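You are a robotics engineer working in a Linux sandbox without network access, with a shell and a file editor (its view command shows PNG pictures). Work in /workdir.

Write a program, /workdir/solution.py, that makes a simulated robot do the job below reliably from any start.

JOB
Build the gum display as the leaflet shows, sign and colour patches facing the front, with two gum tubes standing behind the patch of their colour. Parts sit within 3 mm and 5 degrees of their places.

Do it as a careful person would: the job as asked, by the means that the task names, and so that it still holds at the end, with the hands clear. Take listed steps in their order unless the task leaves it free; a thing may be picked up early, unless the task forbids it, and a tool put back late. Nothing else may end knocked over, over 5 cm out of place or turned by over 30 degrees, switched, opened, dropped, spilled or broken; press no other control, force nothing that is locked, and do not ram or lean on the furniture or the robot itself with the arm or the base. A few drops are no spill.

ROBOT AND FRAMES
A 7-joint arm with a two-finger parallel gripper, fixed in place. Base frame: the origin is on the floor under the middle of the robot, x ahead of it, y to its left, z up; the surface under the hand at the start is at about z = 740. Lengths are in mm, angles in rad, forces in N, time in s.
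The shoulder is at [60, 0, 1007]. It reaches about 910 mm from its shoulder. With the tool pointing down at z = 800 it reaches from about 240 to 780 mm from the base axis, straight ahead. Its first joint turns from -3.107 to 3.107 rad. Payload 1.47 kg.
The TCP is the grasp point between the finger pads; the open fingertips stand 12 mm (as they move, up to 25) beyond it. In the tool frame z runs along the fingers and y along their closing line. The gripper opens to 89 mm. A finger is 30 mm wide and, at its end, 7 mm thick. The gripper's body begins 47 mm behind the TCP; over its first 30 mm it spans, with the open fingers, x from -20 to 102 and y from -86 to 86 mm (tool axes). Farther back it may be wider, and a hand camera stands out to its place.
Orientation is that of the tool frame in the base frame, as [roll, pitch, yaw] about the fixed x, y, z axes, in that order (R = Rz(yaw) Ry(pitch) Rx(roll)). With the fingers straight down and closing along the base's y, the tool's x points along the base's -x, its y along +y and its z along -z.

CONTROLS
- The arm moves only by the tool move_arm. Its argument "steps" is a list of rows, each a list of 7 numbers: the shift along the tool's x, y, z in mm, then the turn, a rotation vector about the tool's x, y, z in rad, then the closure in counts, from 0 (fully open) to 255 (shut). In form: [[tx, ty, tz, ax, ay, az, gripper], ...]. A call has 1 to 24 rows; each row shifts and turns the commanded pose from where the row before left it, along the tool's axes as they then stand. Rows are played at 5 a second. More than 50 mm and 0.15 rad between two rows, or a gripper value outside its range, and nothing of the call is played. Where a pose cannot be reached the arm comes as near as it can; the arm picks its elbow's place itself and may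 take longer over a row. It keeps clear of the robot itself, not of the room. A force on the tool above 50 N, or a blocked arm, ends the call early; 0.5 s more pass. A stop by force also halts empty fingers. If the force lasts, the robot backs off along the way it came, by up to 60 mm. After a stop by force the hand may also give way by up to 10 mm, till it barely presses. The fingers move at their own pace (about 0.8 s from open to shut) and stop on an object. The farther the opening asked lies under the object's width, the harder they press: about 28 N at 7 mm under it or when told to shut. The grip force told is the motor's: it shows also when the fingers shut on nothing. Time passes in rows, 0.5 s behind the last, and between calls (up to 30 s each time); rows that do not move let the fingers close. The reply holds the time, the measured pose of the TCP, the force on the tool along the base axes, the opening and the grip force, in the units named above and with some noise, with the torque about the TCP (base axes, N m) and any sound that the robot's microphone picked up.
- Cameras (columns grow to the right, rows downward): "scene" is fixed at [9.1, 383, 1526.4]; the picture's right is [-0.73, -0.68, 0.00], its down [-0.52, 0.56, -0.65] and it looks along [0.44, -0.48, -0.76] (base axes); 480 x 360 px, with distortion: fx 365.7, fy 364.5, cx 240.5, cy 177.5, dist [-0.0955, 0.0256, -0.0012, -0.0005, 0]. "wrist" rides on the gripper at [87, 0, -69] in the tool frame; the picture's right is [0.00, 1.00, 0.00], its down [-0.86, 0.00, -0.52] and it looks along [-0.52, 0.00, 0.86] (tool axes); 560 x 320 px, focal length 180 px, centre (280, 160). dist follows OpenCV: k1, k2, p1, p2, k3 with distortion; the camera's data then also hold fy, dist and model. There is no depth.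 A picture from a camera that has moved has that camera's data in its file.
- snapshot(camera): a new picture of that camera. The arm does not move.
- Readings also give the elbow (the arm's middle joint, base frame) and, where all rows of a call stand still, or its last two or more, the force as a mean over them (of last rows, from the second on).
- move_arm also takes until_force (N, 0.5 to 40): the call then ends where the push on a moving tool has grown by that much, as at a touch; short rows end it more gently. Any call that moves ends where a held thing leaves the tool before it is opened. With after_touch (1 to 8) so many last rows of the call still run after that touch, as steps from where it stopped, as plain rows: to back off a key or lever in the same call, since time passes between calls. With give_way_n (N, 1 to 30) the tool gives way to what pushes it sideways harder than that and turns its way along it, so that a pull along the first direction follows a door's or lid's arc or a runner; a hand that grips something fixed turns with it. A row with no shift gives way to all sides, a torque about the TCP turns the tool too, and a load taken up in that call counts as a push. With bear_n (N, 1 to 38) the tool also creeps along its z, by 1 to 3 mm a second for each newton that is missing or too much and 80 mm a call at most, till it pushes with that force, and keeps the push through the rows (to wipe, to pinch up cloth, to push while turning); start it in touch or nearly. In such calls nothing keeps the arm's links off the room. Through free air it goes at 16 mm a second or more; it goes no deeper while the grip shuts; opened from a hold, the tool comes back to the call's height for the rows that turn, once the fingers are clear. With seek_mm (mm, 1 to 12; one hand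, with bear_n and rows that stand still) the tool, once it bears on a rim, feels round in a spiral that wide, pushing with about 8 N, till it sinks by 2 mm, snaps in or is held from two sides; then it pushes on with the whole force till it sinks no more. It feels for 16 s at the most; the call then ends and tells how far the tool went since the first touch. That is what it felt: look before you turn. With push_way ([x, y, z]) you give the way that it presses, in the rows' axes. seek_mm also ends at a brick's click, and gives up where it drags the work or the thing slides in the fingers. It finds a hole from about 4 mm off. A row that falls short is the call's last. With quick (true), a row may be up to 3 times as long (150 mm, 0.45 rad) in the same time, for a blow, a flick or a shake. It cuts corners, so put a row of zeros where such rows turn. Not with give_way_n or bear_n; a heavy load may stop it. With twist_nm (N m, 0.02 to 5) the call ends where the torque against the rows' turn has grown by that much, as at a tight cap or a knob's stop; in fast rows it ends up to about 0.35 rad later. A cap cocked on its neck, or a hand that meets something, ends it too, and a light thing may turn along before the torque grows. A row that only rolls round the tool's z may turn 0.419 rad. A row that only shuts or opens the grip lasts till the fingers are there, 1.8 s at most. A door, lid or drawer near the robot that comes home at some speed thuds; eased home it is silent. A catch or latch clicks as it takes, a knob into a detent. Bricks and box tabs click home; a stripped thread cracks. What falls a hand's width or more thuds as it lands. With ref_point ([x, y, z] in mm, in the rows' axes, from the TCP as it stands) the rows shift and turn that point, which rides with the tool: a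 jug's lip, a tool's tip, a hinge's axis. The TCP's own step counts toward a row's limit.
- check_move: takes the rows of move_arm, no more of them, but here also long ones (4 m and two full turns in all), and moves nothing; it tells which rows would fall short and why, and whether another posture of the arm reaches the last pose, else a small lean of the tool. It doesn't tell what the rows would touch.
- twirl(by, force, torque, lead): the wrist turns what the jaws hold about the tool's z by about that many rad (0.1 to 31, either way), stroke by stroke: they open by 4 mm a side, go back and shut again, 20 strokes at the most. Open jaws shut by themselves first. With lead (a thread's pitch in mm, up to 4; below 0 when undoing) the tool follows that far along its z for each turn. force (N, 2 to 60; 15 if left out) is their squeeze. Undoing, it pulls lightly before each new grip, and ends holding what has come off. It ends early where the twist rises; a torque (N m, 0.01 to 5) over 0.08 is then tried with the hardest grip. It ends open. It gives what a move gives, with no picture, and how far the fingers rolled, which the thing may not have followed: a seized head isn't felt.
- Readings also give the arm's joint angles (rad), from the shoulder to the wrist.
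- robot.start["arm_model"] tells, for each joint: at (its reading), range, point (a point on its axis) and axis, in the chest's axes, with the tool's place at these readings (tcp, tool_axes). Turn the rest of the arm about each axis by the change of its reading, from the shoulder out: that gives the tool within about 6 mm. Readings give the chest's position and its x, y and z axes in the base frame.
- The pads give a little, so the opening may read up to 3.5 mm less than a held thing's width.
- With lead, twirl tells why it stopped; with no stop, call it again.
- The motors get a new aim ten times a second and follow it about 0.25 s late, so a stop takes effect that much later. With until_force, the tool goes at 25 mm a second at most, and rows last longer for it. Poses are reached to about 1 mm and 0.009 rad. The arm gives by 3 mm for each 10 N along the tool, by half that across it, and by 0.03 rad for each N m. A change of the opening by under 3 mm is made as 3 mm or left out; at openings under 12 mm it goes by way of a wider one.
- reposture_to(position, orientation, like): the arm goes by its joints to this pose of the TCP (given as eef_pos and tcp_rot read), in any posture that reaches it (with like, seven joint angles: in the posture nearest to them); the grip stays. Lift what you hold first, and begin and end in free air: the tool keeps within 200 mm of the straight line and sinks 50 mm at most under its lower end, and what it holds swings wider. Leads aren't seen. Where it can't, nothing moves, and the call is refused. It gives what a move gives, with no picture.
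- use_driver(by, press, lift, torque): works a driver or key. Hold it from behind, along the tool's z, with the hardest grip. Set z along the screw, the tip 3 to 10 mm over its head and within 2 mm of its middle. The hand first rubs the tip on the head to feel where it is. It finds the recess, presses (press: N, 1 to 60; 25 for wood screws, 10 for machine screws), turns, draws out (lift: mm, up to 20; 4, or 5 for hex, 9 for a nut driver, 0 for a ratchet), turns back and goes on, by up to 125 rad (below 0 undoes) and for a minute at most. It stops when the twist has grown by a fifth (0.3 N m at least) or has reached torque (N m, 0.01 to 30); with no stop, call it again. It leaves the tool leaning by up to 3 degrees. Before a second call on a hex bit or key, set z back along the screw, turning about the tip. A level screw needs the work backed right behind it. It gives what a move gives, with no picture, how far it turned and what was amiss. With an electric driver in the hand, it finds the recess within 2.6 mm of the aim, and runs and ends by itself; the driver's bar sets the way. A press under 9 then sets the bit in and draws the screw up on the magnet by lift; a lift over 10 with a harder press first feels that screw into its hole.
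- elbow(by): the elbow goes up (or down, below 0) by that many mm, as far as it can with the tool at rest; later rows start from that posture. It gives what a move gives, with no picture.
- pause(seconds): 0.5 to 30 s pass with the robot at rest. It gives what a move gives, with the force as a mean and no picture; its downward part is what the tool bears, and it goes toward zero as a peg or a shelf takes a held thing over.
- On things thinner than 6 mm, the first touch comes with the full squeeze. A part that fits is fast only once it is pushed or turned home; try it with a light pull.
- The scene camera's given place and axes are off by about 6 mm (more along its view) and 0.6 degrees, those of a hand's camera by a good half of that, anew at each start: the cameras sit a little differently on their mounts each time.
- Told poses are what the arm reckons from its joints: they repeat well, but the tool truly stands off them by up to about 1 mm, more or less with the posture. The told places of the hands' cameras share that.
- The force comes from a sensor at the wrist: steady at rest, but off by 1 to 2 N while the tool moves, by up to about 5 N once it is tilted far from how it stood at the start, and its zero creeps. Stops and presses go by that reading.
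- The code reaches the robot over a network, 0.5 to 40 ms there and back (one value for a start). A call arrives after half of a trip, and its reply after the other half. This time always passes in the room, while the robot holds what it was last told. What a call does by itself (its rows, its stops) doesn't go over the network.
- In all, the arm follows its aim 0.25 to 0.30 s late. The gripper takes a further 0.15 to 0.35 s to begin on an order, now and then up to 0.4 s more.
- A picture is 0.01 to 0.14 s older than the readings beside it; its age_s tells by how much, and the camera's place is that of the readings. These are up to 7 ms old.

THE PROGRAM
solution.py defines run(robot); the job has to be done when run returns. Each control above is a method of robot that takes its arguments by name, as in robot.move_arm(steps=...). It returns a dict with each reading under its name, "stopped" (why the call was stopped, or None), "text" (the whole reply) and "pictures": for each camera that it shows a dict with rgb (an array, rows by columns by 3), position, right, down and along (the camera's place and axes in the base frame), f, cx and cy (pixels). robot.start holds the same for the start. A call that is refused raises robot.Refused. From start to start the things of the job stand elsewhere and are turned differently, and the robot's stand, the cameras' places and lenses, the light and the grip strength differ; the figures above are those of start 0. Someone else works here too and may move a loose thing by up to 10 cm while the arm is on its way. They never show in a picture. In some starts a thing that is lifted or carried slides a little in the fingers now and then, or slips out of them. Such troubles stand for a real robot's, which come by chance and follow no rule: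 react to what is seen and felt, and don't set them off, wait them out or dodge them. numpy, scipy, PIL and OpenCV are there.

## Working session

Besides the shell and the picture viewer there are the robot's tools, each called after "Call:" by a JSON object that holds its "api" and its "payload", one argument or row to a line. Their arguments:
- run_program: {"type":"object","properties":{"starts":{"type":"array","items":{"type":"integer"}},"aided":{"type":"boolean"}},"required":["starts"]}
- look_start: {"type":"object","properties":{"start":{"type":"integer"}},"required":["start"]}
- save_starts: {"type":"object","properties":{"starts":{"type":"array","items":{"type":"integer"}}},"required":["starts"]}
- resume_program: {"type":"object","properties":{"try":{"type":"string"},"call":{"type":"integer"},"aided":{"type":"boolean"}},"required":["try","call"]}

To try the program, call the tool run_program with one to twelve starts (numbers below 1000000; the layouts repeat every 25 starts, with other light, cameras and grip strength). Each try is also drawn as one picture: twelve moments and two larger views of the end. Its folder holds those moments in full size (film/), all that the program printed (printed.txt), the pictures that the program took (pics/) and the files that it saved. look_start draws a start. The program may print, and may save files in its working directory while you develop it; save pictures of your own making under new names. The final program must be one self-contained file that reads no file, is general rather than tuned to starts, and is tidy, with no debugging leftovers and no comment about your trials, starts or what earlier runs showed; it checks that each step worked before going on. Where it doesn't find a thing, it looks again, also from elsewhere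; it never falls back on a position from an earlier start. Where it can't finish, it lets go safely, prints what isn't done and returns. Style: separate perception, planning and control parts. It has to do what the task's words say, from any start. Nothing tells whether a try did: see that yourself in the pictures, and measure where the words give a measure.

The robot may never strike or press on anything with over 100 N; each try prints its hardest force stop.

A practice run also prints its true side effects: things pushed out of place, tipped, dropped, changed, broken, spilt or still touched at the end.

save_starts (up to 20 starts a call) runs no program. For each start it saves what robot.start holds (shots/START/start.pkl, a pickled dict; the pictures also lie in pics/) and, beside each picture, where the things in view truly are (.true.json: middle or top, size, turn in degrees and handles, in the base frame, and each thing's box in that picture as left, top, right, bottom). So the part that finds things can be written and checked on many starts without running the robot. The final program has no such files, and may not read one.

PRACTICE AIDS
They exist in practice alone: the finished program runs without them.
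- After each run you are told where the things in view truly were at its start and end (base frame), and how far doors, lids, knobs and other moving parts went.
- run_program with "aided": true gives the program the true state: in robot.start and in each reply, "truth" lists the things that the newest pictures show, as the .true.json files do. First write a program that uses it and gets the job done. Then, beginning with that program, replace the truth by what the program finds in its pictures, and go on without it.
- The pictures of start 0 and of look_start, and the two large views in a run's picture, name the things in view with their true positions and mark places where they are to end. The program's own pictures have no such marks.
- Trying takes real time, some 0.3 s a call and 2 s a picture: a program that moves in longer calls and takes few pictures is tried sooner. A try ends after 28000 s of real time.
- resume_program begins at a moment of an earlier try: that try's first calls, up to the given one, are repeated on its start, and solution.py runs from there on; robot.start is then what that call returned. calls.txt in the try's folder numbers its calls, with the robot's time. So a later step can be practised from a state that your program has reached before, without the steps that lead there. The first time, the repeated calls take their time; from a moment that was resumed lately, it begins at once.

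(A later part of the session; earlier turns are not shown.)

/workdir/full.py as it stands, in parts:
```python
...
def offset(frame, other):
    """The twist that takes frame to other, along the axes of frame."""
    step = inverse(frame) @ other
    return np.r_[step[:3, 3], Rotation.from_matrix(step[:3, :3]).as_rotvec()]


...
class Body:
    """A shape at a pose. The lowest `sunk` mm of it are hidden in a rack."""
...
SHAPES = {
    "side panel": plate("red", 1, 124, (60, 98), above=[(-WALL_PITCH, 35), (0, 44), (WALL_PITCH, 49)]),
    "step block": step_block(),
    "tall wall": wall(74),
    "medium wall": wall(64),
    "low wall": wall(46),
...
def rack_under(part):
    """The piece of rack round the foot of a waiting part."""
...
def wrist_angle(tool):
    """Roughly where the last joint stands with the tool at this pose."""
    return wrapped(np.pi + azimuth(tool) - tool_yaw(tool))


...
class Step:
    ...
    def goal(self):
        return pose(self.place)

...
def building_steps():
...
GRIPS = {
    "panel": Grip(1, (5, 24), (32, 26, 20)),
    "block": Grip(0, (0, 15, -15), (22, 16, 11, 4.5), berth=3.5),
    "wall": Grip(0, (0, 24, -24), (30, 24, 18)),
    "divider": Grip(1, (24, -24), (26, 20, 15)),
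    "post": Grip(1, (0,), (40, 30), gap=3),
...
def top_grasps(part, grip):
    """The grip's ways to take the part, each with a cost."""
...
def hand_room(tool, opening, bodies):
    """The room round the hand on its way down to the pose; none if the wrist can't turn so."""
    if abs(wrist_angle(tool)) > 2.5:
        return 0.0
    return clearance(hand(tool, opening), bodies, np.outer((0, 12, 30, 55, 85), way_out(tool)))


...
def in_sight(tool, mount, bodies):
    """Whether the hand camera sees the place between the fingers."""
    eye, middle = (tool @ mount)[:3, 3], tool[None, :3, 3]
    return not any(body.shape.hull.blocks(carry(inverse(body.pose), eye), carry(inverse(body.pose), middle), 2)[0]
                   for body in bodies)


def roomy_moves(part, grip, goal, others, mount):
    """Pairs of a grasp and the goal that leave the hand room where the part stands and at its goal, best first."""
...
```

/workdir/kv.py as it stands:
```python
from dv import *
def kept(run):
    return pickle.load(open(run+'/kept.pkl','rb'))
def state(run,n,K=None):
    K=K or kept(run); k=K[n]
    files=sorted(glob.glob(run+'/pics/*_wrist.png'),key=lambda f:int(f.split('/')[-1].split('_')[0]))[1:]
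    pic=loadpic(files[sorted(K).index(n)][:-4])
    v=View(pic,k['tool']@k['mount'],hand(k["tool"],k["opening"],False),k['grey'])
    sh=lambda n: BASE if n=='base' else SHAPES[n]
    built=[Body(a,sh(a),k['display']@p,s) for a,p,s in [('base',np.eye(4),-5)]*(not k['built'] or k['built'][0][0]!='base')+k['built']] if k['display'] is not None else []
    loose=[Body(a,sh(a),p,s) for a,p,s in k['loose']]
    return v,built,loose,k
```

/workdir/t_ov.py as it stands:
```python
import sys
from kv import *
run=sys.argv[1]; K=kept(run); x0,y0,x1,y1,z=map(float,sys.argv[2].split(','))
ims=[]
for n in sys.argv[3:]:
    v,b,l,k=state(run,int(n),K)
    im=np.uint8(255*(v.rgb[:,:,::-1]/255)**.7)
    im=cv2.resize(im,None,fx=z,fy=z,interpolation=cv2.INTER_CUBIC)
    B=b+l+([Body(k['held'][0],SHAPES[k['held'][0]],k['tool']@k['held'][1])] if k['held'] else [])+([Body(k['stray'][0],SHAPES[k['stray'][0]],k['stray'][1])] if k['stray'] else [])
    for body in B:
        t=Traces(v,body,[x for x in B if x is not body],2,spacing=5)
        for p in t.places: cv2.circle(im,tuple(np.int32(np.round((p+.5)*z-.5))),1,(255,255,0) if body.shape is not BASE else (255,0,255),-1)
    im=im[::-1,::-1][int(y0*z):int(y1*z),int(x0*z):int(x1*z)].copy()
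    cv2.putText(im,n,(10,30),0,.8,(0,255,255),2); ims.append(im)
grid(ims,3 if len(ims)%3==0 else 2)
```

```bash
cd /workdir && export OMP_NUM_THREADS=1 OPENBLAS_NUM_THREADS=1; python rs.py runs/038_start{109,119,116,104} | cut -c1-2600
```

```text
## runs/038_start109 teal gum tube: it slipped out of the fingers | teal gum tube: the arm fell short | teal gum tube: the arm fell short | teal gum tube: the arm fell short | teal gum tube: the arm fell short | teal gum tube: the arm fell short | teal gum tube: the arm fell short | teal gum tube: the arm fell short | teal gum tube: the arm fell short | teal gum tube: the arm fell short | teal gum tube: the arm fell short | teal gum tube: the arm fell short | teal gum tube: the arm fell short | teal gum tube: the ar
 |panel@63 SLID28.0 SLID28.0 D(1.0,-0.2,1)0.62 PRESS True 1.31  |panel@106  |step block@149 D(0.9,1.8,-2)0.62 D(0.3,-0.3,-3)0.69  |tall wall@172 SLID18.5 SLID18.5 PRESS True 0.64  |medium wall@206  |low wall@232 D(0.0,-0.3,4)0.63  |divider@262  |divider@285  |divider@312  |sign post@339  |sign post@361 D(-2.0,-0.5,11)0.91  |header sign@386 g17.7 p(0.6,-0.2)0.59 PRESS True 0.81  |teal@423  |orange@448  |purple@477  |white@501  |teal@525 SOUND 535 , -0.019] | elbow: [126.0, -4.0, 1297.1] | joints  SETBACK it slipped out of the fingers DROPPED at [ 595.4 -52.3 1022.4] from [605.12 -53.6 748.5 ] SOUND 536 0.0 | finger_force: 20.4 | joint angles: [0.084, 0 SETBACK the arm fell short SETBACK the arm fell short SETBACK the arm fell short SETBACK the arm fell short SETBACK the arm fell short SETBACK the arm fell short SETBACK the arm fell short SETBACK the arm fell short SETBACK the arm fell short SETBACK the arm fell short SETBACK the arm fell short SETBACK the arm fell short SETBACK the arm fell short
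## runs/038_start119 header sign: it does not sit in its place | Not finished: the hand has no room to take the header sign. Not in place: header sign, teal gum tube, orange gum tube, purple gum tube, white gum tube, teal gum tube, orange gum tube, purple gum tube, white gum tube.
 |panel@61 D(0.2,0.4,0)0.62  |panel@97  |step block@142  |tall wall@167 D(0.1,0.1,-1)0.61  |medium wall@188  |low wall@210 D(-0.3,-0.3,3)0.64  |divider@239  |divider@265  |divider@289  |sign post@328  |sign post@355  |header sign@382 g11.8 p(0.2,0.0)0.29 PRESS True 11.1 SETBACK it does not sit in its place F(78,-1,93|3,-1,-0)
## runs/038_start116 step block: the fingers did not close on it | step block: things had to be moved before it could be taken the right way | header sign: things had to be moved before it could be taken the right way
 |panel@61  |panel@97  |step block@129 SETBACK the fingers did not close on it F(-69,227,-22|-0,0,0) SETBACK things had to be moved before it could be taken the  F(-176,-73,-19|-2,0,-0) D(0.1,0.8,-2)0.61  |tall wall@229  |medium wall@250  |low wall@276  |divider@303  |divider@324 g22.5 SEEK-0.2(-0.2,-0.1)  |divider@347  |sign post@373  |sign post@398  |header sign@419 g5.3 SETBACK things had to be moved before it could be taken the  F(-158,3,-22|0,-0,-45) p(0.4,-0.6)0.60  |teal@503 SET RIGHT [-0.97 0.86] True p(1.4,-0.0)0.69 SET RIGHT [ 1.35 -0.01] True  |orange@558 p(-0.7,1.0)0.83  |purple@587 p(1.9,-0.6)0.96 SET RIGHT [ 1.93 -0.61] True  |white@632  |teal@656 p(-0.3,1.4)0.56 SET RIGHT [-0.31 1.38] True  |orange@696  |purple@725  |white@749  |teal@773  |orange@776 p(-0.3,1.1)0.77  |purple@779 p(0.3,-0.5)0.46 PRESS True -0.5  |white@787  |teal@790  |orange@793  |purple@796  |white@799
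## runs/038_start104 step block: things had to be moved before it could be taken the right way | purple gum tube: it slipped out of the fingers | purple gum tube: things had to be moved before it could be taken the right way | purple gum tube: things had to be moved before it could be taken the right way
 |panel@63  |panel@100  |step block@131 SETBACK things had to be moved before it could be taken the  F(-25,-0,0|0,0,90) D(-0.2,0.4,1)0.67  |tall wall@198  |medium wall@219  |low wall@246  |divider@277  |divider@298  |divider@324  |sign post@348  |sign post@368  |header sign@393 p(0.8,-0.1)0.60  |teal@425  |orange@450 p(1.5,0.3)0.65 SET RIGHT [1.47 0.32] True p(0.8,-0.4)0.58  |purple@488 SOUND 498 038, 0.021] | elbow: [73.8, 4.0, 1304.2] | joints  SETBACK it slipped out of the fingers DROPPED at [ 537.4 98.1 1040.2] from [546.75 100.03 749.02] F(-99,-304,-5|-84,58,84) SETBACK things had to be moved before it could be taken the  F(-159,-139,-22|0,0,61) SETBACK things had to be moved before it could be taken the  F(-159,1,-22|0,-0,-72) p(0.1,-1.7)0.78 SET RIGHT [ 0.14 -1.71] True  |white@635  |teal@664  |orange@693  |purple@719  |white@748 p(0.4,-1.4)0.87 SET RIGHT [ 0.41 -1.44] True  |teal@785  |orange@788  |purple@791  |white@794  |teal@797  |orange@800  |purple@803  |white@806
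```

```bash
cd /workdir && awk '/===== header sign/{f=1} f' runs/038_start119/log.txt | cut -c1-220 | head -60
```

```text
===== header sign [76.  0. 91.] call 382
   snap 386
sign green [0.72] [0.99]
grasp 424 [ 0.    7.24 61.4 ] width 3.0 from [ 0.21 -0.21 -0.96] to [ 0.21 -0.21 -0.96] [0. 0. 1.] [15. 15.]
   snap 426
   see header sign [ 0.73  0.77 -0.   -0.1   0.04  1.51] 0.83 133 133 [0.67 0.99 0.99]
   at grasp [ 0.46  0.65 -0.16 -7.08 -0.03  1.49]
   closed 2.9 25.1 [0.8, 2.5, -0.1]
   snap 430
   held [-0.   -0.2   0.    0.24 -0.   -1.45] 0.75 134
   snap 435
   slide 0.75 0.63 0.1
   display [ 0.12 -0.43  0.  ] -4.6 0.88 431
   held [ 0.   -0.04  0.    0.04  0.    0.86] 0.75 134
   stopped: 438 stopped in row 17: touch [644.5 375.4 933.7] [0.1, 0.6, 0.5] 3.2
   gap 11.81 [0.1, 0.6, 0.5] [  3.65  -0.71 -11.24   2.55   0.03   2.44]
   opened 13.0 12.8 [ 0.68  0.86 -0.03  0.91 -0.29  1.35  1.51]
   snap 450
   display [-0.63  0.83  0.  ] 2.29 0.88 469
   placed [ 0.22  0.02  0.12  0.74  1.32 -0.57] 0.29 9 [0.29 0.5  0.29]
   stopped: 472 stopped in row 23: touch [640.8 378.5 973.8] [0.0, 1.0, 0.9] 0.0
   PRESS True 11.1
SETBACK it does not sit in its place
unwound [0.559, -0.372, 0.047, 2.086, 0.019, 1.426, 0.066] None
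   snap 483
   snap 486
   snap 491
   snap 496
    guess [770.36 254.86 782.5 ] [-0.05 -0.07 -1.  ] 0.6
    guess [849.96 380.68 787.12] [-0.02 -0.06  1.  ] 0.58
    guess [746.8  563.76 783.48] [ 0.01 -0.19 -0.98] 0.53
    guess [744.62 489.04 781.41] [ 0.02  0.25 -0.97] 0.53
    guess [795.18 235.5  783.39] [-0.    0.04 -1.  ] 0.51
    guess [815.02 469.35 784.25] [ 1.   -0.02  0.07] 0.5
    guess [772.44 470.19 780.36] [ 0.31 -0.05 -0.95] 0.5
    guess [790.59 470.1  782.48] [-0.1   0.03 -0.99] 0.49
    guess [788.46 350.55 783.74] [-0.04 -0.05 -1.  ] 0.49
    guess [719.71 539.21 767.63] [0.03 0.98 0.17] 0.49
    fallen [650.14 369.56 898.03] [ 0.02 -0.05  1.  ] 0.63 210 333
    fallen [382.61 391.05 785.07] [0.03 0.05 1.  ] 0.52 46 64
    fallen [770.03 253.14 783.68] [0.04 0.1  0.99] 0.06 3 65
    fallen [850.11 382.43 791.75] [ 0.06 -0.15  0.99] 0.33 47 134
    fallen [744.52 561.48 785.08] [0.04 0.26 0.97] 0.34 75 199
    fallen [741.64 485.39 787.66] [-0.04 -0.17  0.99] 0.28 25 82
    fallen [795.25 235.48 783.38] [ 0.   -0.04  1.  ] 0.01 0 100
    fallen [811.78 466.39 791.78] [1.   0.04 0.03] 0.35 72 205
    fallen [770.11 473.46 775.68] [-0.23  0.22  0.95] 0.31 23 72
    fallen [786.13 468.43 786.73] [ 0.13 -0.16  0.98] 0.33 38 115
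    fallen [788.58 346.49 787.46] [0.09 0.13 0.99] 0.38 70 121
    fallen [715.67 535.26 770.68] [-0.    1.    0.09] 0.26 95 299
    fallen [634.84 387.23 785.18] [0.02 0.02 1.  ] 0.55 5 8
    fallen [664.48 354.93 797.09] [0.01 0.01 1.  ] 0.14 4 21
    fallen [746.93 437.55 804.6 ] [0.01 0.11 0.99] 0.4 54 123
    fallen [671.76 347.67 833.56] [ 0.02 -0.08  1.  ] 0.27 36 84
    rise -64.93
    tilt 3.09 210 171
found header sign [77.77 -0.87 92.98  2.8  -1.31 -0.25] [650.14 369.56 898.03]
   snap 504
sign green [0.57] [0.86]
unwound [0.557, -0.368, 0.073, 2.082, 0.03, 1.424, 0.058] None
```

```bash
cd /workdir && awk '/DROPPED/{f=1} f' runs/038_start109/log.txt | grep -v -e guess -e fallen | cut -c1-420 | head -40; grep -h DROPPED -B3 runs/0[23]*/log.txt | grep -c DROPPED; for f in runs/0[23]*/log.txt; do awk -v f=$f '/=====/{s=$2" "$3} /DROPPED/{d=$0; w=1} w&&/^found/{print f, s, d, "=>", $0; w=0}' $f; done | sed 's/runs.//; s/.log.txt//; s/  */ /g' | cut -c1-200
```

```text
DROPPED at [ 595.4  -52.3 1022.4] from [605.12 -53.6  748.5 ]
SOUND 536 0.0 | finger_force: 20.4 | joint angles: [0.084, 0.037, -0.187, 1.782, 0.012, 1.122, -0.017] | elbow: [122.9, -4.0, 1298.1] | joints allow a turn about the tool's z of: [2.967, -2.967] | chest position: [-0.0, 0.0, 1006.9] | chest axes: [[1.0, 0.0, 0.0], [0.0, 1.0, 0.0], [0.0, 0.0, 1.0]] | heard: thud, thud, thud
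unwound [-0.087, -0.407, -0.012, 2.115, -0.003, 1.426, -0.009] None
move error [-0.99 -0.63 -1.87  8.03  0.98  5.6 ]
   snap 543
   snap 546
   snap 549
   snap 552
   snap 556
   snap 559
   snap 562
move error [-0.13 -0.64 -0.03 -2.95 10.99 -6.82]
   snap 566
move error [ 0.05  0.3  -1.6  -1.33  2.    3.63]
   snap 572
   snap 575
move error [-0.47  0.04 -0.22 -0.69  1.97 -9.  ]
   snap 581
   snap 585
move error [-1.66 -1.49 -1.    0.82 -1.01  7.68]
   snap 590
   snap 593
   snap 596
   snap 599
move error [ 0.18  0.52  1.5  -6.95 -0.99  3.55]
   snap 604
   TEXT 628 time: 926.4 | eef_pos: [745.5, 71.6, 949.3] | tcp_rot: [-3.136, -0.149, -1.681] | force: [-0.2, 0.8, 1.0] | torque: [-0.07, -0.03, 0.04] | gripper_width: 88.8 | finger_force: 0.0 | joint angles: [0.264, 1.096, -0.473, 0.443, 0.271, 1.663, 1.735] | elbow: [338.9, 50.2, 1099.0] | out of reach, approached as far as the arm can: row 3 (row 3: the arm is stretched; short by 6.0 mm and 0.052 rad) | joints allow
SETBACK the arm fell short
move error [-2.22 -2.1  -1.42 -6.01  1.25  7.58]
unwound [0.106, -0.4, 0.003, 2.11, 0.003, 1.431, 0.01] None
   snap 638
   snap 641
   snap 644
   snap 647
   snap 651
move error [-0.9  -0.85  0.45  6.56  0.99  1.9 ]
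   snap 655
   snap 658
   snap 661
   snap 666
39
023_start19 purple gum DROPPED at [ 649.7 70.4 1054.1] from [653.62 66.11 749.98] => found purple gum tube [-137.35 -220.75 -21.86 0.03 -0. -44.95]
024_start23 lane divider DROPPED at [620.5 236.3 936.1] from [604.04 218.17 752.99] => found lane divider [ -3.4 -227.89 -17.99 -0. 0. 1.28]
024_start23 lane divider DROPPED at [525.6 350.4 929.4] from [632.72 192.68 753.04] => found lane divider [ -7.8 -173.1 -18. -0.01 0.01 0.73]
024_start23 sign post DROPPED at [ 350. 555.3 1048.3] from [349.46 555.33 753.09] => found sign post [ 44.75 190.85 -17.79 -0.01 -0.01 4.86]
024_start23 sign post DROPPED at [ 334.2 583.2 1019. ] from [293.04 611.83 752.9 ] => found sign post [ 43.97 270.46 -17.94 -0.03 0.03 2.98]
024_start23 purple gum DROPPED at [507.3 40. 959.7] from [512.48 39.96 749.2 ] => found purple gum tube [-206.19 -287.94 -22. 0. -0.02 -45.33]
024_start4 step block DROPPED at [296.1 487.3 906.3] from [302.51 471.78 749.16] => found step block [-47.4 214.51 -21.88 0.03 0.01 -3.03]
026_start0 white gum DROPPED at [306.1 -95.2 968.6] from [ 358.59 -129.86 748.4 ] => found white gum tube [-163.07 -47.82 -4.71 -26.7 87.1 26.66] [363.99 -71.01 765.21]
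026_start0 sign post DROPPED at [328.2 -55.1 871.8] from [539.98 145.85 751.91] => found sign post [-132.94 -2.79 -15.48 10.16 -89.46 4.24] [295.99 -58.12 754.46]
026_start6 white gum DROPPED at [348.2 177.9 832.1] from [451.46 196.04 748.92] => found white gum tube [-195.31 -19.28 0.75 128.33 12.51 -114.77] [341.47 170.78 767.35]
026_start6 sign post DROPPED at [378.1 232.1 874.7] from [385.41 519.48 752.82] => found sign post [-259.78 -41.23 -16.5 -116.97 -13.71 -116.66] [364.57 200.34 754.72]
027_start0 sign post DROPPED at [356.9 -29.9 879.2] from [541.6 146.19 751.87] => found sign post [-121.45 18.96 -14.42 12.05 -90.21 4.38] [307.73 -37.97 754.25]
027_start0 side panel DROPPED at [342.4 -52.4 834. ] from [ 482.42 -234.9 752.51] => found side panel [-167.62 28.27 -2.62 99.65 14.06 14.14] [342.65 -62.34 758.46]
027_start0 tall wall DROPPED at [460.4 -70.5 859.5] from [318.04 157.92 751.83] => found tall wall [-27.81 -20.87 6.15 -12.78 77.76 10. ] [502.77 -55.75 783.21]
027_start6 sign post DROPPED at [380. 265.5 879.1] from [385.27 518.55 752.37] => found sign post [-248.24 -20.54 -15.96 -117.67 -12.76 -115.87] [358.8 222.65 754.1 ]
027_start6 side panel DROPPED at [385.8 239.9 834.7] from [613.35 209.05 752.87] => found side panel [-166.37 28.44 -1.3 100.01 13.77 12.23] [392.02 232.61 760.04]
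027_start6 tall wall DROPPED at [479.9 310.6 861.3] from [219.86 371.25 752.49] => found tall wall [-26.26 -18.99 6.01 -12.06 76.79 9.29] [501.28 351.99 784.29]
028_start16 sign post DROPPED at [ 572.9 -70. 1020.1] from [540.09 124.06 752.59] => found sign post [ 68.95 121.7 -22. 0. 0. -0.98] [565.87 -23.81 816.28]
028_start3 low wall DROPPED at [316. 63.9 934.4] from [280.19 106.95 751.67] => found low wall [-215.7 200.44 -17.94 -0. -0. -0.03] [280.26 107.75 774.69]
028_start3 orange gum DROPPED at [ 354.5 -381.3 869.9] from [ 357.54 -384.36 747.79] => found orange gum tube [-146.1 -280.04 -4.68 -105.72 35.86 105.72] [ 316.65 -350.65 764.96]
028_start4 white gum DROPPED at [445.8 99.5 956.2] from [450.73 100.44 748.96] => found white gum tube [-205.98 -153.34 -21.96 -0. -0. -32.07] [448.29 100.08 786.85]
030_start18 lane divider DROPPED at [646.7 211.9 929.1] from [632.14 191.75 753.08] => found lane divider [ -14.39 -265.8 -17.99 0. -0. 0.22] [630.71 190.45 776.92]
030_start18 sign post DROPPED at [ 349.3 554.9 1045.4] from [349.15 554.71 752.9 ] => found sign post [ 46.87 187.56 -22.61 -1.7 -1.7 -2.19] [350.82 554.42 815.74]
035_start0 sign post DROPPED at [355.8 -31.6 879.3] from [539.72 146.38 751.79] => found sign post [-120.19 18.32 -13.99 11.22 -90.32 5.41] [308.99 -38.76 754.66]
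035_start0 side panel DROPPED at [341.7 -53.7 839.1] from [ 482.67 -234.83 752.7 ] => found side panel [-174.87 44.05 -20.67 64.84 17.65 27.47] [343.63 -39.21 768.68]
035_start0 tall wall DROPPED at [459. -68.2 859.9] from [318.33 157.73 752.17] => found tall wall [-22.81 -11.93 19.06 8.59 -95.16 20.03] [437.79 -67.98 785.67]
035_start6 sign post DROPPED at [378.7 266. 880.7] from [385.04 518.53 753.01] => found sign post [-119.07 19.43 -15.31 13.3 -89.18 4.8 ] [352.3 226.85 755.49]
035_start6 side panel DROPPED at [385.1 242.2 834.1] from [613.48 209.64 753.55] => found side panel [-167.12 20.42 -13.19 88.07 6.63 -5.79] [389.81 215.49 759.25]
035_start6 tall wall DROPPED at [481. 309.3 862. ] from [220.54 371.22 753.01] => found tall wall [ -26.49 -19.67 6.36 -108.34 -16.82 -132.11] [501.75 351.56 784.24]
036_start14 medium wall DROPPED at [225.5 431.1 946.9] from [211.37 433.61 751.94] => found medium wall [-138.76 203.35 -17.84 0. -0. 0.18] [210.25 434.8 783.59]
036_start14 white gum DROPPED at [ 418.3 159. 1055.2] from [415.56 135.55 747.68] => found white gum tube [-205.42 -152.64 -21.91 0. 0. -44.98] [415.2 135.43 785.53]
036_start14 white gum DROPPED at [ 457.3 247.6 1057.8] from [414.79 135.19 747.52] => found white gum tube [-114.43 -110.67 -21.95 0. -0. -45.07] [449.82 229.47 785.49]
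036_start8 step block DROPPED at [ 325. 644.1 1017.4] from [328.6 646.92 754.33] => found sign post [ 43.52 268.4 -6. 0. 0. 4.21] [328.19 647.12 833.86]
038_start103 lane divider DROPPED at [ 458.5 -247.4 818.7] from [ 482.15 -248. 752.51] => found lane divider [ -13.6 -152.47 -17.96 0. -0. -0.27] [ 480.51 -247.15 776.32]
038_start104 purple gum DROPPED at [ 537.4 98.1 1040.2] from [546.75 100.03 749.02] => found purple gum tube [ -98.82 -303.74 -4.75 -84.24 58.22 84.24] [598.84 84.28 765.98]
038_start118 step block DROPPED at [266.3 527.3 891.9] from [267.05 528.24 749.03] => found step block [-32.79 230.35 -22. 0. -0. 0.52] [265.63 527.32 762.78]
038_start118 teal gum DROPPED at [454.6 180.7 854.5] from [464.03 183.87 749.04] => found teal gum tube [-138.73 -152.77 -21.93 -0. 0. 47.6 ] [463.58 183.81 786.85]
```

```bash
cd /workdir && sed -n '/^def resting_guesses/,$p' src/c_find.py | head -5; grep -n "^def \|^class \|    def " src/b_edges.py src/c_find.py
```

```text
src/b_edges.py:13:def ramp(value, zero, one):
src/b_edges.py:17:def likeness(rgb, colour, grey):
src/b_edges.py:31:def pixels(image, places):
src/b_edges.py:39:def told_place(picture):
src/b_edges.py:44:class View:
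src/b_edges.py:49:    def __init__(self, picture, place, hand_body=None, grey=None):
src/b_edges.py:60:    def eye(self):
src/b_edges.py:64:    def tones(self):
src/b_edges.py:68:    def likeness(self, colour):
src/b_edges.py:73:    def project(self, points):
src/b_edges.py:88:    def pull(self, points, normals):
src/b_edges.py:94:    def hides(self, body, points, grow):
src/b_edges.py:105:    def covered(self, bodies, margin):
src/b_edges.py:117:    def open_pixels(self):
src/b_edges.py:122:class Traces:
src/b_edges.py:127:    def __init__(self, view, body, scenery, reach, spacing=3.5):
src/b_edges.py:156:    def __len__(self):
src/b_edges.py:160:    def _crowded(places, normals, edges):
src/b_edges.py:171:    def _trust(normals, edges):
src/b_edges.py:177:    def _strength(self, colour):
src/b_edges.py:189:    def peaks(self, reach, about=0.0):
src/b_edges.py:201:    def slopes(self, frame):
src/b_edges.py:207:def robust_step(slopes, misses, trust, drift, spread, scale):
src/b_edges.py:218:class Fit:
src/b_edges.py:226:def trace_all(views, bodies, scenery, reach, spacing=3.5):
src/b_edges.py:232:def search(views, bodies, scenery, frame, ranges, reach):
src/b_edges.py:252:def fit(views, bodies, scenery, frame, spread, start=None, reaches=(2.5, 1.5, 1.2)):
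src/c_find.py:7:class Chart:
src/c_find.py:10:    def __init__(self, views, centre, radius, cell=2.0):
src/c_find.py:15:    def slice(self, colour, height):
src/c_find.py:34:    def votes(self, shape, floor):
src/c_find.py:52:    def candidates(self, shape, floor, count, taken=()):
src/c_find.py:67:    def find(self, name, mat, known):
src/c_find.py:82:def overlap(body, other):
src/c_find.py:88:def locate(views, body, scenery, slack, rise=0.2):
src/c_find.py:101:class Haze:
src/c_find.py:106:    def __init__(self, views, colours, known, floor_point):
src/c_find.py:129:    def scores(self, probes, places, rotations):
src/c_find.py:136:    def candidates(self, shape, count, chains=300):
src/c_find.py:168:def same_pose(shape, frame, other):
src/c_find.py:175:def settle(views, body, known):
src/c_find.py:181:def supported(body, others, floor):
src/c_find.py:188:def find_fallen(views, former, known, floor_point):
src/c_find.py:219:def levelled(views, part, known, levels):
src/c_find.py:230:def lying_tube(views, tube, known):
src/c_find.py:246:def calibrate(sightings, mount, display):
src/c_find.py:253:    def misses(unknowns):
src/c_find.py:265:def mat_colour(views, display):
src/c_find.py:272:def face_colours(view, body, scenery, points, colours):
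src/c_find.py:283:def read_patches(view, wall, scenery):
src/c_find.py:298:def read_print(view, sign, scenery):
src/c_find.py:308:def slide_between(before, after, held):
src/c_find.py:322:    def features(view, spots):
```

```bash
cd /workdir && awk '/call 525/{f=1} f' runs/038_start109/log.txt | cut -c1-200 | head -12; sed -n '531,538p' runs/038_start109/calls.txt | cut -c1-300; ls runs/038_start109/film | head -20; sed -n 82,245p src/c_find.py
```

```text
===== teal gum tube [-24.    71.25   0.  ] call 525
grasp 527 [-9.84  0.   86.88] width 34.6 from [ 0.2  -0.02 -0.98] to [ 0.14  0.14 -0.98] [0. 0. 1.] [ 3.08 11.07]
   snap 529
   see teal gum tube [ 0.09 -0.15 -0.01 -0.24  0.37  0.  ] 0.93 40 41 [0.94 0.9  0.95]
   see purple gum tube [-0.13 -0.26 -0.01 -0.06  0.21 -0.  ] 0.83 34 39 [0.83 0.81 0.85]
   see white gum tube [-0.05 -0.56  0.    0.04  0.01 -0.  ] 0.66 13 15 [0.5  0.81 0.82]
   see orange gum tube [-0.48 -0.15 -0.01 -0.03 -0.44 -0.  ] 0.96 42 42 [0.94 0.94 0.98]
   at grasp [ 0.35 -0.   -0.36  0.99  1.16  0.29]
   closed 34.8 27.9 [-0.2, 0.5, 0.8]
   snap 533
   held [ 0.19  0.06 -0.01 -0.3   0.84  0.  ] 0.88 44
SOUND 535 , -0.019] | elbow: [126.0, -4.0, 1297.1] | joints allow a turn about the tool's z of: [2.967, -2.967] | chest position: [-0.0, 0.0, 1006.9] | chest axes: [[1.0, 0.0, 0.0], [0.0, 1.0, 0.0], [
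531 819.2 s move_arm
532 821.0 s move_arm
533 821.1 s snapshot
534 823.1 s move_arm
535 824.8 s move_arm
536 827.0 s move_arm
537 827.0 s check_move
538 828.4 s move_arm
00_0s.png
01_48s.png
02_129s.png
03_202s.png
04_313s.png
05_488s.png
06_749s.png
07_925s.png
08_1140s.png
09_1406s.png
10_1823s.png
11_2145s.png
def overlap(body, other):
    """Whether two bodies claim the same room."""
    inner = carry(body.pose, 0.2 * body.shape.middle + 0.8 * body.shape.skin[::5])
    return (other.shape.hull.distance(carry(inverse(other.pose), inner)) < 3).mean() > 0.1


def locate(views, body, scenery, slack, rise=0.2):
    """Fits an upright body whose place is known to within the slack, and its height to within the rise."""
    span = np.abs(body.shape.bounds[1][:2]).max()
    steps = np.linspace(-slack, slack, 2 * int(slack / 1.2) + 1)
    ranges = {0: steps, 1: steps}
    if body.shape.period:
        ranges[5] = np.linspace(-1, 1, 11) * min(slack / span, 0.15)
    scale = max(view.focal[0] / np.linalg.norm(view.eye - body.position) for view in views)
    start = search(views, [body], scenery, body.pose, ranges, np.ceil(2 * slack * scale) + 2)
    spread = (slack, slack, rise, 0.002, 0.002, slack / span if body.shape.period else 1e-4)
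    return fit(views, [body], scenery, body.pose, spread, start)


class Haze:
    """The room round a point, with how well the views agree on colours that no known thing explains."""

    CELL, RADIUS, HEIGHT = 3.0, 210.0, 180.0

    def __init__(self, views, colours, known, floor_point):
        self.corner = floor_point - (self.RADIUS, self.RADIUS, 3 * self.CELL)
        counts = np.int32(np.array([2 * self.RADIUS, 2 * self.RADIUS, self.HEIGHT]) / self.CELL)
        points = np.moveaxis(np.indices(counts), 0, -1) * self.CELL + self.corner
        parts, sums = [body for body in known if body.shape is not BASE], 0
        for view in views:
            like = ramp(np.max([view.likeness(colour) for colour in colours], axis=0), 0, 0.4 if "black" in colours else 1)
            alike, cover = view.covered([body for body in parts if body.shape.colour in colours], 2), view.covered(parts, 1)
            if BASE.colour in colours:
                alike = np.maximum(alike, view.covered([body for body in known if body.shape is BASE], 2) - cover)
            say = view.open_pixels * (1 - alike) * np.maximum(1 - cover, like)
            places, inside = view.project(points)
            sums = sums + inside[..., None] * pixels(np.dstack([say * like, say]), places)
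        self.density = np.pad(((sums[..., 0] / np.maximum(sums[..., 1], 2)) ** 3)[1:-1, 1:-1, 3:-1],
                              ((1, 1), (1, 1), (3, 1)))
        ground = np.full(counts[:2], floor_point[2])
        for body in known:
            top = body.corners[:, 2].max()
            local = carry(inverse(body.pose), extruded(points[:, :, 0, :2].reshape(-1, 2), 2, body.centre[2]))
            under = body.shape.box.distance(local).reshape(ground.shape) < 25
            ground[under] = np.maximum(ground[under], top)
        self.headroom = points[..., 2] - ground[..., None]

    def scores(self, probes, places, rotations):
        """For each pose, how much denser the haze is at the probes' first half than at their second."""
        cells = (probes @ rotations.as_matrix().transpose(0, 2, 1) + places[:, None] - self.corner) / self.CELL
        values = map_coordinates(self.density, np.moveaxis(cells, -1, 0), order=1)
        afloat = map_coordinates(self.headroom, (places - self.corner).T / self.CELL, order=0, mode="nearest") > 42
        return values @ np.repeat([2, -2], len(probes) // 2) / len(probes) - afloat

    def candidates(self, shape, count, chains=300):
        """The likeliest poses of the shape, by many random climbs from where the haze is dense."""
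        random, cells = np.random.default_rng(0), np.argwhere((self.density > 0.35) & (self.headroom < 42))
        if not len(cells):
            return []
        table = shape.samples
        rows = random.choice(len(table["point"]), 90)
        points, outward = table["point"][rows] - shape.middle, unit(table["face"] + table["other_face"])[rows]
        probes = np.vstack([points - 3 * outward, points + 8 * outward])
        flips = Rotation.from_rotvec(np.pi * np.vstack([np.zeros((12, 3)), np.eye(3), np.eye(3)[shape.size.argmax()] / 2]))
        places = random.choice(cells, 40 * chains) * self.CELL + self.corner
        rotations = Rotation.from_quat(random.normal(size=(len(places), 4)))
        scores = self.scores(probes, places, rotations)
        best = np.argsort(-scores)[:chains]
        places, rotations, scores = places[best], rotations[best], scores[best]
        for stride in np.geomspace(9, 0.7, 260):
            steps = random.normal(0, stride, (chains, 6)) * (random.random((chains, 6)) < 0.5)
            moves = places + rotations.apply(steps[:, :3])
            turns = rotations * flips[random.integers(len(flips), size=chains)] * Rotation.from_rotvec(steps[:, 3:] / 30)
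            trials = self.scores(probes, moves, turns)
            better = trials > scores
            places[better], scores[better] = moves[better], trials[better]
            rotations = Rotation.from_quat(np.where(better[:, None], turns.as_quat(), rotations.as_quat()))
        poses = []
        for index in np.argsort(-scores):
            guess = pose(places[index], rotations[index].as_matrix()) @ pose(-shape.middle)
            if len(poses) < count and scores[index] > 0.1 and not any(same_pose(shape, guess, other) for other in poses):
                poses.append(guess)
                note("    guess", places[index], guess[:3, 2], scores[index])  #DEV
        return poses


def same_pose(shape, frame, other):
    """Whether the shape looks much the same at both poses."""
    alike = np.diag(frame[:3, :3].T @ other[:3, :3])
    near = np.linalg.norm(carry(frame, shape.middle) - carry(other, shape.middle)) < 12
    return near and alike[2] > 0.95 and (not shape.period or (abs(alike[0]) if shape.period < 4 else alike[0]) > 0.95)


def settle(views, body, known):
    """The fit of a body that may lie in any way near its given pose."""
    spread = (5, 5, 5, 0.12, 0.12, 0.12 if body.shape.period else 1e-4)
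    return fit(views, [body], known, body.pose @ pose(body.shape.middle), spread, reaches=(5, 3, 2, 1.5, 1.2))


def supported(body, others, floor):
    """Whether the body rests on the floor or touches one of the others."""
    corners = body.corners
    gaps = [other.shape.hull.distance(carry(inverse(other.pose), corners)).min() for other in others]
    return min(gaps + [corners[:, 2].min() - floor, clearance(body, others)]) < 5


def find_fallen(views, former, known, floor_point):
    """The part in whatever pose it has come to rest, or None; in doubt, the pose most like its former one."""
    shape, best, part, count = former.shape, 0.0, None, 0
    colours = [shape.colour] + ["teal"] * (former.kind == "sign")
    kin = [body for body in known if body.kind == former.kind]
    alike = [body for body in kin if body.shape.colour == shape.colour]
    guesses = [former.pose] + [rack.pose for rack in kin if not rack.shape.colour]
    guesses += Haze(views, colours, known, floor_point).candidates(shape, 10)
    chart = Chart(views, floor_point, Haze.RADIUS)
    for level in LEVELS[1:]:
        guesses += chart.candidates(shape, floor_point[2] + level - 2, 1, alike)
    for guess in guesses:
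        if guess[2, 2] < -0.5 and former.kind in ("tube", "block", "sign"):  # their outlines hardly have an up and down
            guess = guess @ shape.turned(np.pi * X)
        result = settle(views, Body(former.name, shape, guess), known)
        trial = Body(former.name, shape, result.pose @ pose(-shape.middle))
        merit = result.support ** 3 * result.count * (1 + 0.04 * trial.pose[:3, 2] @ former.pose[:3, 2])
        note("    fallen", trial.centre, trial.pose[:3, 2], result.support, result.count, result.expected)  #DEV
        if result.support > 0.62 and result.count > 40 and merit > best:
            if supported(trial, known, floor_point[2]) and not any(overlap(trial, other) for other in alike):
                best, part, count = merit, trial, result.count
    if part and not shape.period and part.pose[2, 2] < 0.8:
        part.pose = lying_tube(views, part, known)
    if part and (tilt := np.linalg.norm(levelling(part.pose))) < 0.3:
        flat, result = levelled(views, part, known, floor_point[2] + LEVELS)
        note("    tilt", np.degrees(tilt), count, result.count)  #DEV
        if tilt < 0.03 or result.count > 0.93 * count:
            return flat
    return part


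def levelled(views, part, known, levels):
    """The part as resting on a face, on one of the levels if it is near one, and the fit of that."""
    frame = pose(part.centre)
    part = moved([part], frame, pose(part.centre, turn(levelling(part.pose))))[0]
    rise = min(levels - part.corners[:, 2].min(), key=abs)
    note("    rise", rise)  #DEV
    part = part.at(shifted(part.pose, Z * rise * (abs(rise) < 2.5)))
    result = fit(views, [part], known, frame, (2, 2, 0.1, 1e-5, 1e-5, 0.02))
    return moved([part], frame, result.pose)[0], result


def lying_tube(views, tube, known):
    """The tube's pose with its y axis level, and its foot at the end that is printed dark."""
    axis = tube.pose[:3, 2]
    level = unit(np.cross(Z, axis))
    frame = pose(tube.position, np.c_[np.cross(level, axis), level, axis])
    arc = TUBE_RADIUS * np.array([(-np.cos(angle), np.sin(angle)) for angle in np.linspace(-0.9, 0.9, 13)])
    foot, cap = (carry(frame, prism(arc, 2, low, low + 3)) for low in (3, TUBE_HEIGHT - 6))
    contrast = 0.0
    for view in views:
        ends = [pixels(view.tones, view.project(end)[0]).mean(axis=1) for end in (foot, cap)]
        hidden = np.any([view.hides(body, end, 1.0) for body in known + [view.hand] for end in (foot, cap)], axis=0)
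        contrast += (ends[1] - ends[0]) @ ~hidden
    note("    tube ends", contrast)  #DEV
    return frame if contrast > 0 else frame @ tube.shape.turned(np.pi * X)
```

```bash
cd /workdir && awk '/===== header sign/{f=1} f' runs/038_start116/log.txt | grep -v -e guess -e fallen | cut -c1-200 | head -28; echo; awk '/===== step block/{f=1} f' runs/038_start116/log.txt | grep -v -e guess -e fallen | cut -c1-200 | head -12; sed -n 272,335p src/c_find.py
```

```text
===== header sign [76.  0. 91.] call 419
   snap 423
sign green [0.] [0.]
   snap 427
sign green [0.87] [0.8]
unwound [-0.611, -0.367, -0.01, 2.082, -0.005, 1.428, -0.08] None
grasp 432 [  0.   -42.5   66.49] width 3.0 from [-0.   -0.03 -1.  ] to [-0. -0. -1.] [0. 0. 1.] 
   snap 434
   see header sign [ 1.56 -1.14  0.    0.15  0.25 -3.49] 0.79 101 110 [0.67 0.91 0.91]
   see teal gum tube [0. 0. 0. 0. 0. 0.] 0.0 0 0 [0.67 0.91 0.91]
   see purple gum tube [0. 0. 0. 0. 0. 0.] 0.0 0 0 [0.67 0.91 0.91]
   see white gum tube [0. 0. 0. 0. 0. 0.] 0.0 0 0 [0.67 0.91 0.91]
   see teal gum tube [ 0.02  0.57  0.   -0.05  0.   -0.  ] 0.25 2 10 [0.5  0.25 0.25]
   see orange gum tube [ 0.69 -0.2  -0.    0.49  0.01 -0.  ] 0.71 24 25 [0.5  0.92 0.93]
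   see white gum tube [-0.28  0.37  0.    0.05 -0.04  0.  ] 0.85 25 28 [0.86 0.83 0.87]
   at grasp [ 0.31  0.5  -0.3  -4.09  0.83 -2.43]
   closed 2.9 22.0 [0.6, -0.3, 3.3]
   snap 438
   held [ 0.67  0.19  0.    2.19  0.03 -2.1 ] 0.83 77
   snap 443
   slide 0.25 0.38 0.02
   held [-0.03  0.04 -0.    0.89 -0.02 -0.86] 0.59 75
   line up 0.51
   stopped: 451 stopped in row 4: touch [ 366.1 -115.   822.3] [-0.2, 0.2, 0.2] 2.9
   gap 5.35 [-0.2, 0.2, 0.2] [-0.08  0.16 -5.35 -3.42  1.16  1.51]
   opened 13.0 13.0 [-0.27 -0.21 -0.1   2.74 -0.03  0.61 -1.13]
SETBACK things had to be moved before it could be taken the right way
unwound [-0.354, -0.386, -0.005, 2.096, 0.002, 1.433, -0.052] None

===== step block [24.  0.  0.] call 129
unwound [-0.105, -0.403, -0.009, 2.112, -0.003, 1.428, -0.014] None
grasp 134 [ 7.11 -0.   46.5 ] width 38.0 from [-0.29 -0.02 -0.96] to [-0.3   0.   -0.96] [0. 0. 1.] 
move error [-0.2   0.85 -0.98 -8.68 -2.46 -2.48]
   snap 137
   see step block [-0.51  0.02 -0.    0.13 -1.56  0.65] 0.95 141 146 [0.94 0.95 0.96]
   at grasp [-0.26  0.59 -0.15  0.81 -2.06 -3.82]
   stopped: 140 stopped in row 2: the held thing left the tool [447.5  82.8 801.6] [-0.2, 0.1, 0.2] 0.0
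   closed 0.0 20.3 [-0.2, 0.1, 0.2]
   opened 45.0 44.3 [ 0.2   0.23 -0.01  2.24  0.05  0.94 -1.47]
SETBACK the fingers did not close on it
unwound [0.195, -0.396, 0.01, 2.107, 0.009, 1.431, 0.021] None
def face_colours(view, body, scenery, points, colours):
    """How much the given points of a body look like each of the colours, or None if they don't show."""
    points = carry(body.pose, points)
    places, shown = view.project(points)
    for other in scenery + [body, view.hand]:
        shown &= ~view.hides(other, points, -0.2 if other is body else 1.0)
    if shown.mean() < 0.3:
        return None
    return np.array([pixels(view.likeness(colour), places[shown]).mean() for colour in colours])


def read_patches(view, wall, scenery):
    """The colours of the low wall's patches from left to right, if its front shows them all."""
    scores = []
    for lane in LANES:
        patch = [(-THICKNESS / 2, lane + y, PATCH_HEIGHT + z) for y in np.linspace(-13, 13, 9) for z in (-5, -2, 2, 5)]
        scores.append(face_colours(view, wall, scenery, patch, FLAVOURS))
    if any(score is None for score in scores):
        return None
    note("patches", np.array(scores))  #DEV
    rows, columns = linear_sum_assignment(np.array(scores), maximize=True)
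    if np.sort(np.array(scores)[rows, columns])[1] < 0.15:
        return None
    return [FLAVOURS[column] for column in columns]


def read_print(view, sign, scenery):
    """Whether the sign's print is "upright" or "inverted" by where its zigzag border is; None on its back."""
    middle, top = (face_colours(view, sign, scenery, [(-1.5, y, z) for y in range(-95, 96, 3) for z in band], ["teal"])
                   for band in ((22, 30, 42, 50), (62, 64, 66)))
    note("sign green", middle, top)  #DEV
    if middle is None or top is None or middle[0] < 0.2:
        return None
    return "upright" if top[0] > 0.6 * middle[0] else "inverted"


def slide_between(before, after, held):
    """How far a held body has slid down in the fingers from one view to the other, by the look of its top."""
    shape, across = held.shape, unit(held.pose[1, :3] * (1, 1, 0))
    if shape.period:
        across = across.round()
    along = np.cross(Z, across)
    ticks = np.arange(-1, 1, 0.005) * ((shape.hull.corners @ along).max() + 6)
    sides = np.linspace(-1, 1, 11) * min((shape.hull.corners @ across).max() + 1.5, 6)
    grid = ticks[:, None, None] * along + sides[:, None] * across
    grid[..., 2] = shape.top(grid.reshape(-1, 3)).reshape(grid.shape[:2])
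    slides = np.r_[0, np.arange(-5, 30, 0.25)]
    places, shown = before.project(carry(before.hand.pose @ held.pose, grid) - slides[:, None, None, None] * Z)
    shown = (shown & shown[0]).all(axis=2)

    def features(view, spots):
        tones = pixels(view.tones, spots)[..., 3:8, :].mean(axis=-2)
        step = ticks[1] - ticks[0]
        slope = np.linalg.norm(gaussian_filter1d(tones, 0.6 / step, axis=1, order=1), axis=-1) / step
        slope = slope / (slope + 8)
        return shown * (slope - gaussian_filter1d(slope, 4 / step, axis=1)), pixels(view.likeness(shape.colour), spots)

    (old, old_colour), (new, new_colour) = features(before, places[:1]), features(after, places)
    match = (old * new).sum(axis=1) / np.sqrt((old ** 2).sum(axis=1) * (new ** 2).sum(axis=1) + 1e-6)
    change = (shown * ((new_colour - old_colour) ** 2).mean(axis=2)).sum(axis=1) / (shown.sum(axis=1) + 1)
    matt = shape.colour in HUES and held.kind != "tube"  # glare can wash out the colour of a tube's lid
    merit = match - 5 * change * matt - 0.003 * np.abs(slides) - 0.2 * (np.abs(slides) > 1)
    note("   slide", slides[merit.argmax()], match[merit.argmax()], merit.max() - merit[0])  #DEV
    return max(slides[merit.argmax()], 0.0)
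```

```bash
cd /workdir && export OMP_NUM_THREADS=1 OPENBLAS_NUM_THREADS=1; cat dv.py | head -20; cat > t_q.py <<'E'
from kv import *
r='runs/038_start116'; K=kept(r)
v,built,loose,k=state(r,427,K)
D=k['display']
for b in loose: print(b.name, offset(D,b.pose)*[1,1,1,57,57,57])
part=[b for b in loose if b.kind=='sign'][0]
names = {"panel": "side panel", "divider": "lane divider", "post": "sign post", "sign": "header sign", "wall": "low wall"}
racks=[rack_under(Body(names[n.split()[-1]], SHAPES[names[n.split()[-1]]], p)) for n, p in k["racks"]]
others=built+[b for b in loose if b is not part]+racks
step=building_steps()[-1]; goal=D@step.goal
for cost,g in top_grasps(part,GRIPS['sign']):
    if cost<1.2:
        t=goal@g.hold
        print(round(cost,1), 'wrist',round(wrist_angle(g.tool),2),round(wrist_angle(t),2),'room',hand_room(g.tool,g.opening,others),hand_room(t,g.release,others),in_sight(t,k['mount'],others))
print(len(roomy_moves(part,GRIPS['sign'],goal,others,k['mount'])))
E
python t_q.py; python t_ov.py runs/038_start116 0,0,560,320,1 423 427
```

```text
import json,glob,pickle,time
from full import *
np.set_printoptions(precision=2,suppress=True,linewidth=170)
def loadpic(path):
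    c=json.load(open(path+'.json')); c['rgb']=cv2.imread(path+'.png')[:,:,::-1].copy(); return c
def draw(view,bodies,scenery=[],s=2,reach=1.5,flip=True):
    im=cv2.resize(np.uint8(255*(view.rgb[:,:,::-1]/255)**.8),None,fx=s,fy=s,interpolation=cv2.INTER_CUBIC)
    for t in trace_all([view],bodies,scenery,reach):
        m,ok=t.peaks(reach)
        for p,a,o,c in zip(t.places,m,ok,t.crowded):
            col=(255,0,255) if c else (0,255,0) if o and abs(a)<.7 else (0,255,255) if o else (255,255,0)
            cv2.circle(im,tuple(np.int32(((p+.5)*s-.5)*16)),12,col,-1,cv2.LINE_AA,4)
    return im[::-1,::-1].copy() if flip else im
def grid(ims,cols,out='tmp/a.png'):
    ims=list(ims)
    while len(ims)%cols: ims.append(ims[0]*0)
    cv2.imwrite(out,np.vstack([np.hstack(ims[i:i+cols]) for i in range(0,len(ims),cols)]))
def load_survey(d):
    L,display,mount,S=pickle.load(open(d+'/survey.pkl','rb'))
    V=[View(dict(rgb=rgb,f=f,cx=280,cy=160),pl,hand(t,88.8)) for rgb,f,pl,t in L]
teal gum tube [-138.5  -152.59  -21.76    0.02   -0.02   -0.29]
orange gum tube [-139.23 -288.5   -21.81    0.04   -0.01   -0.29]
purple gum tube [-138.8  -220.71  -21.7     0.01   -0.01   -0.29]
white gum tube [-206.75 -152.43  -21.84   -0.     -0.01   -0.29]
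teal gum tube [-206.91 -220.73  -21.93    0.01   -0.     -0.29]
orange gum tube [-198.04  -70.49  -21.88   -0.02   -0.02   -0.29]
purple gum tube [-207.35 -288.48  -21.96    0.05    0.01   -0.29]
white gum tube [-138.39  -84.79  -21.85   -0.      0.02   -0.29]
header sign [-178.18  -72.39  -18.94    0.06    2.86  178.54]
0.0 wrist -2.16 1.32 room -10.951395323152582 15.0 True
0.1 wrist 0.98 -1.82 room -10.951395323152582 15.0 True
1.0 wrist -2.17 1.32 room -11.393771917469696 15.0 True
1.1 wrist 0.99 -1.83 room -11.490280217932103 15.0 True
0
```

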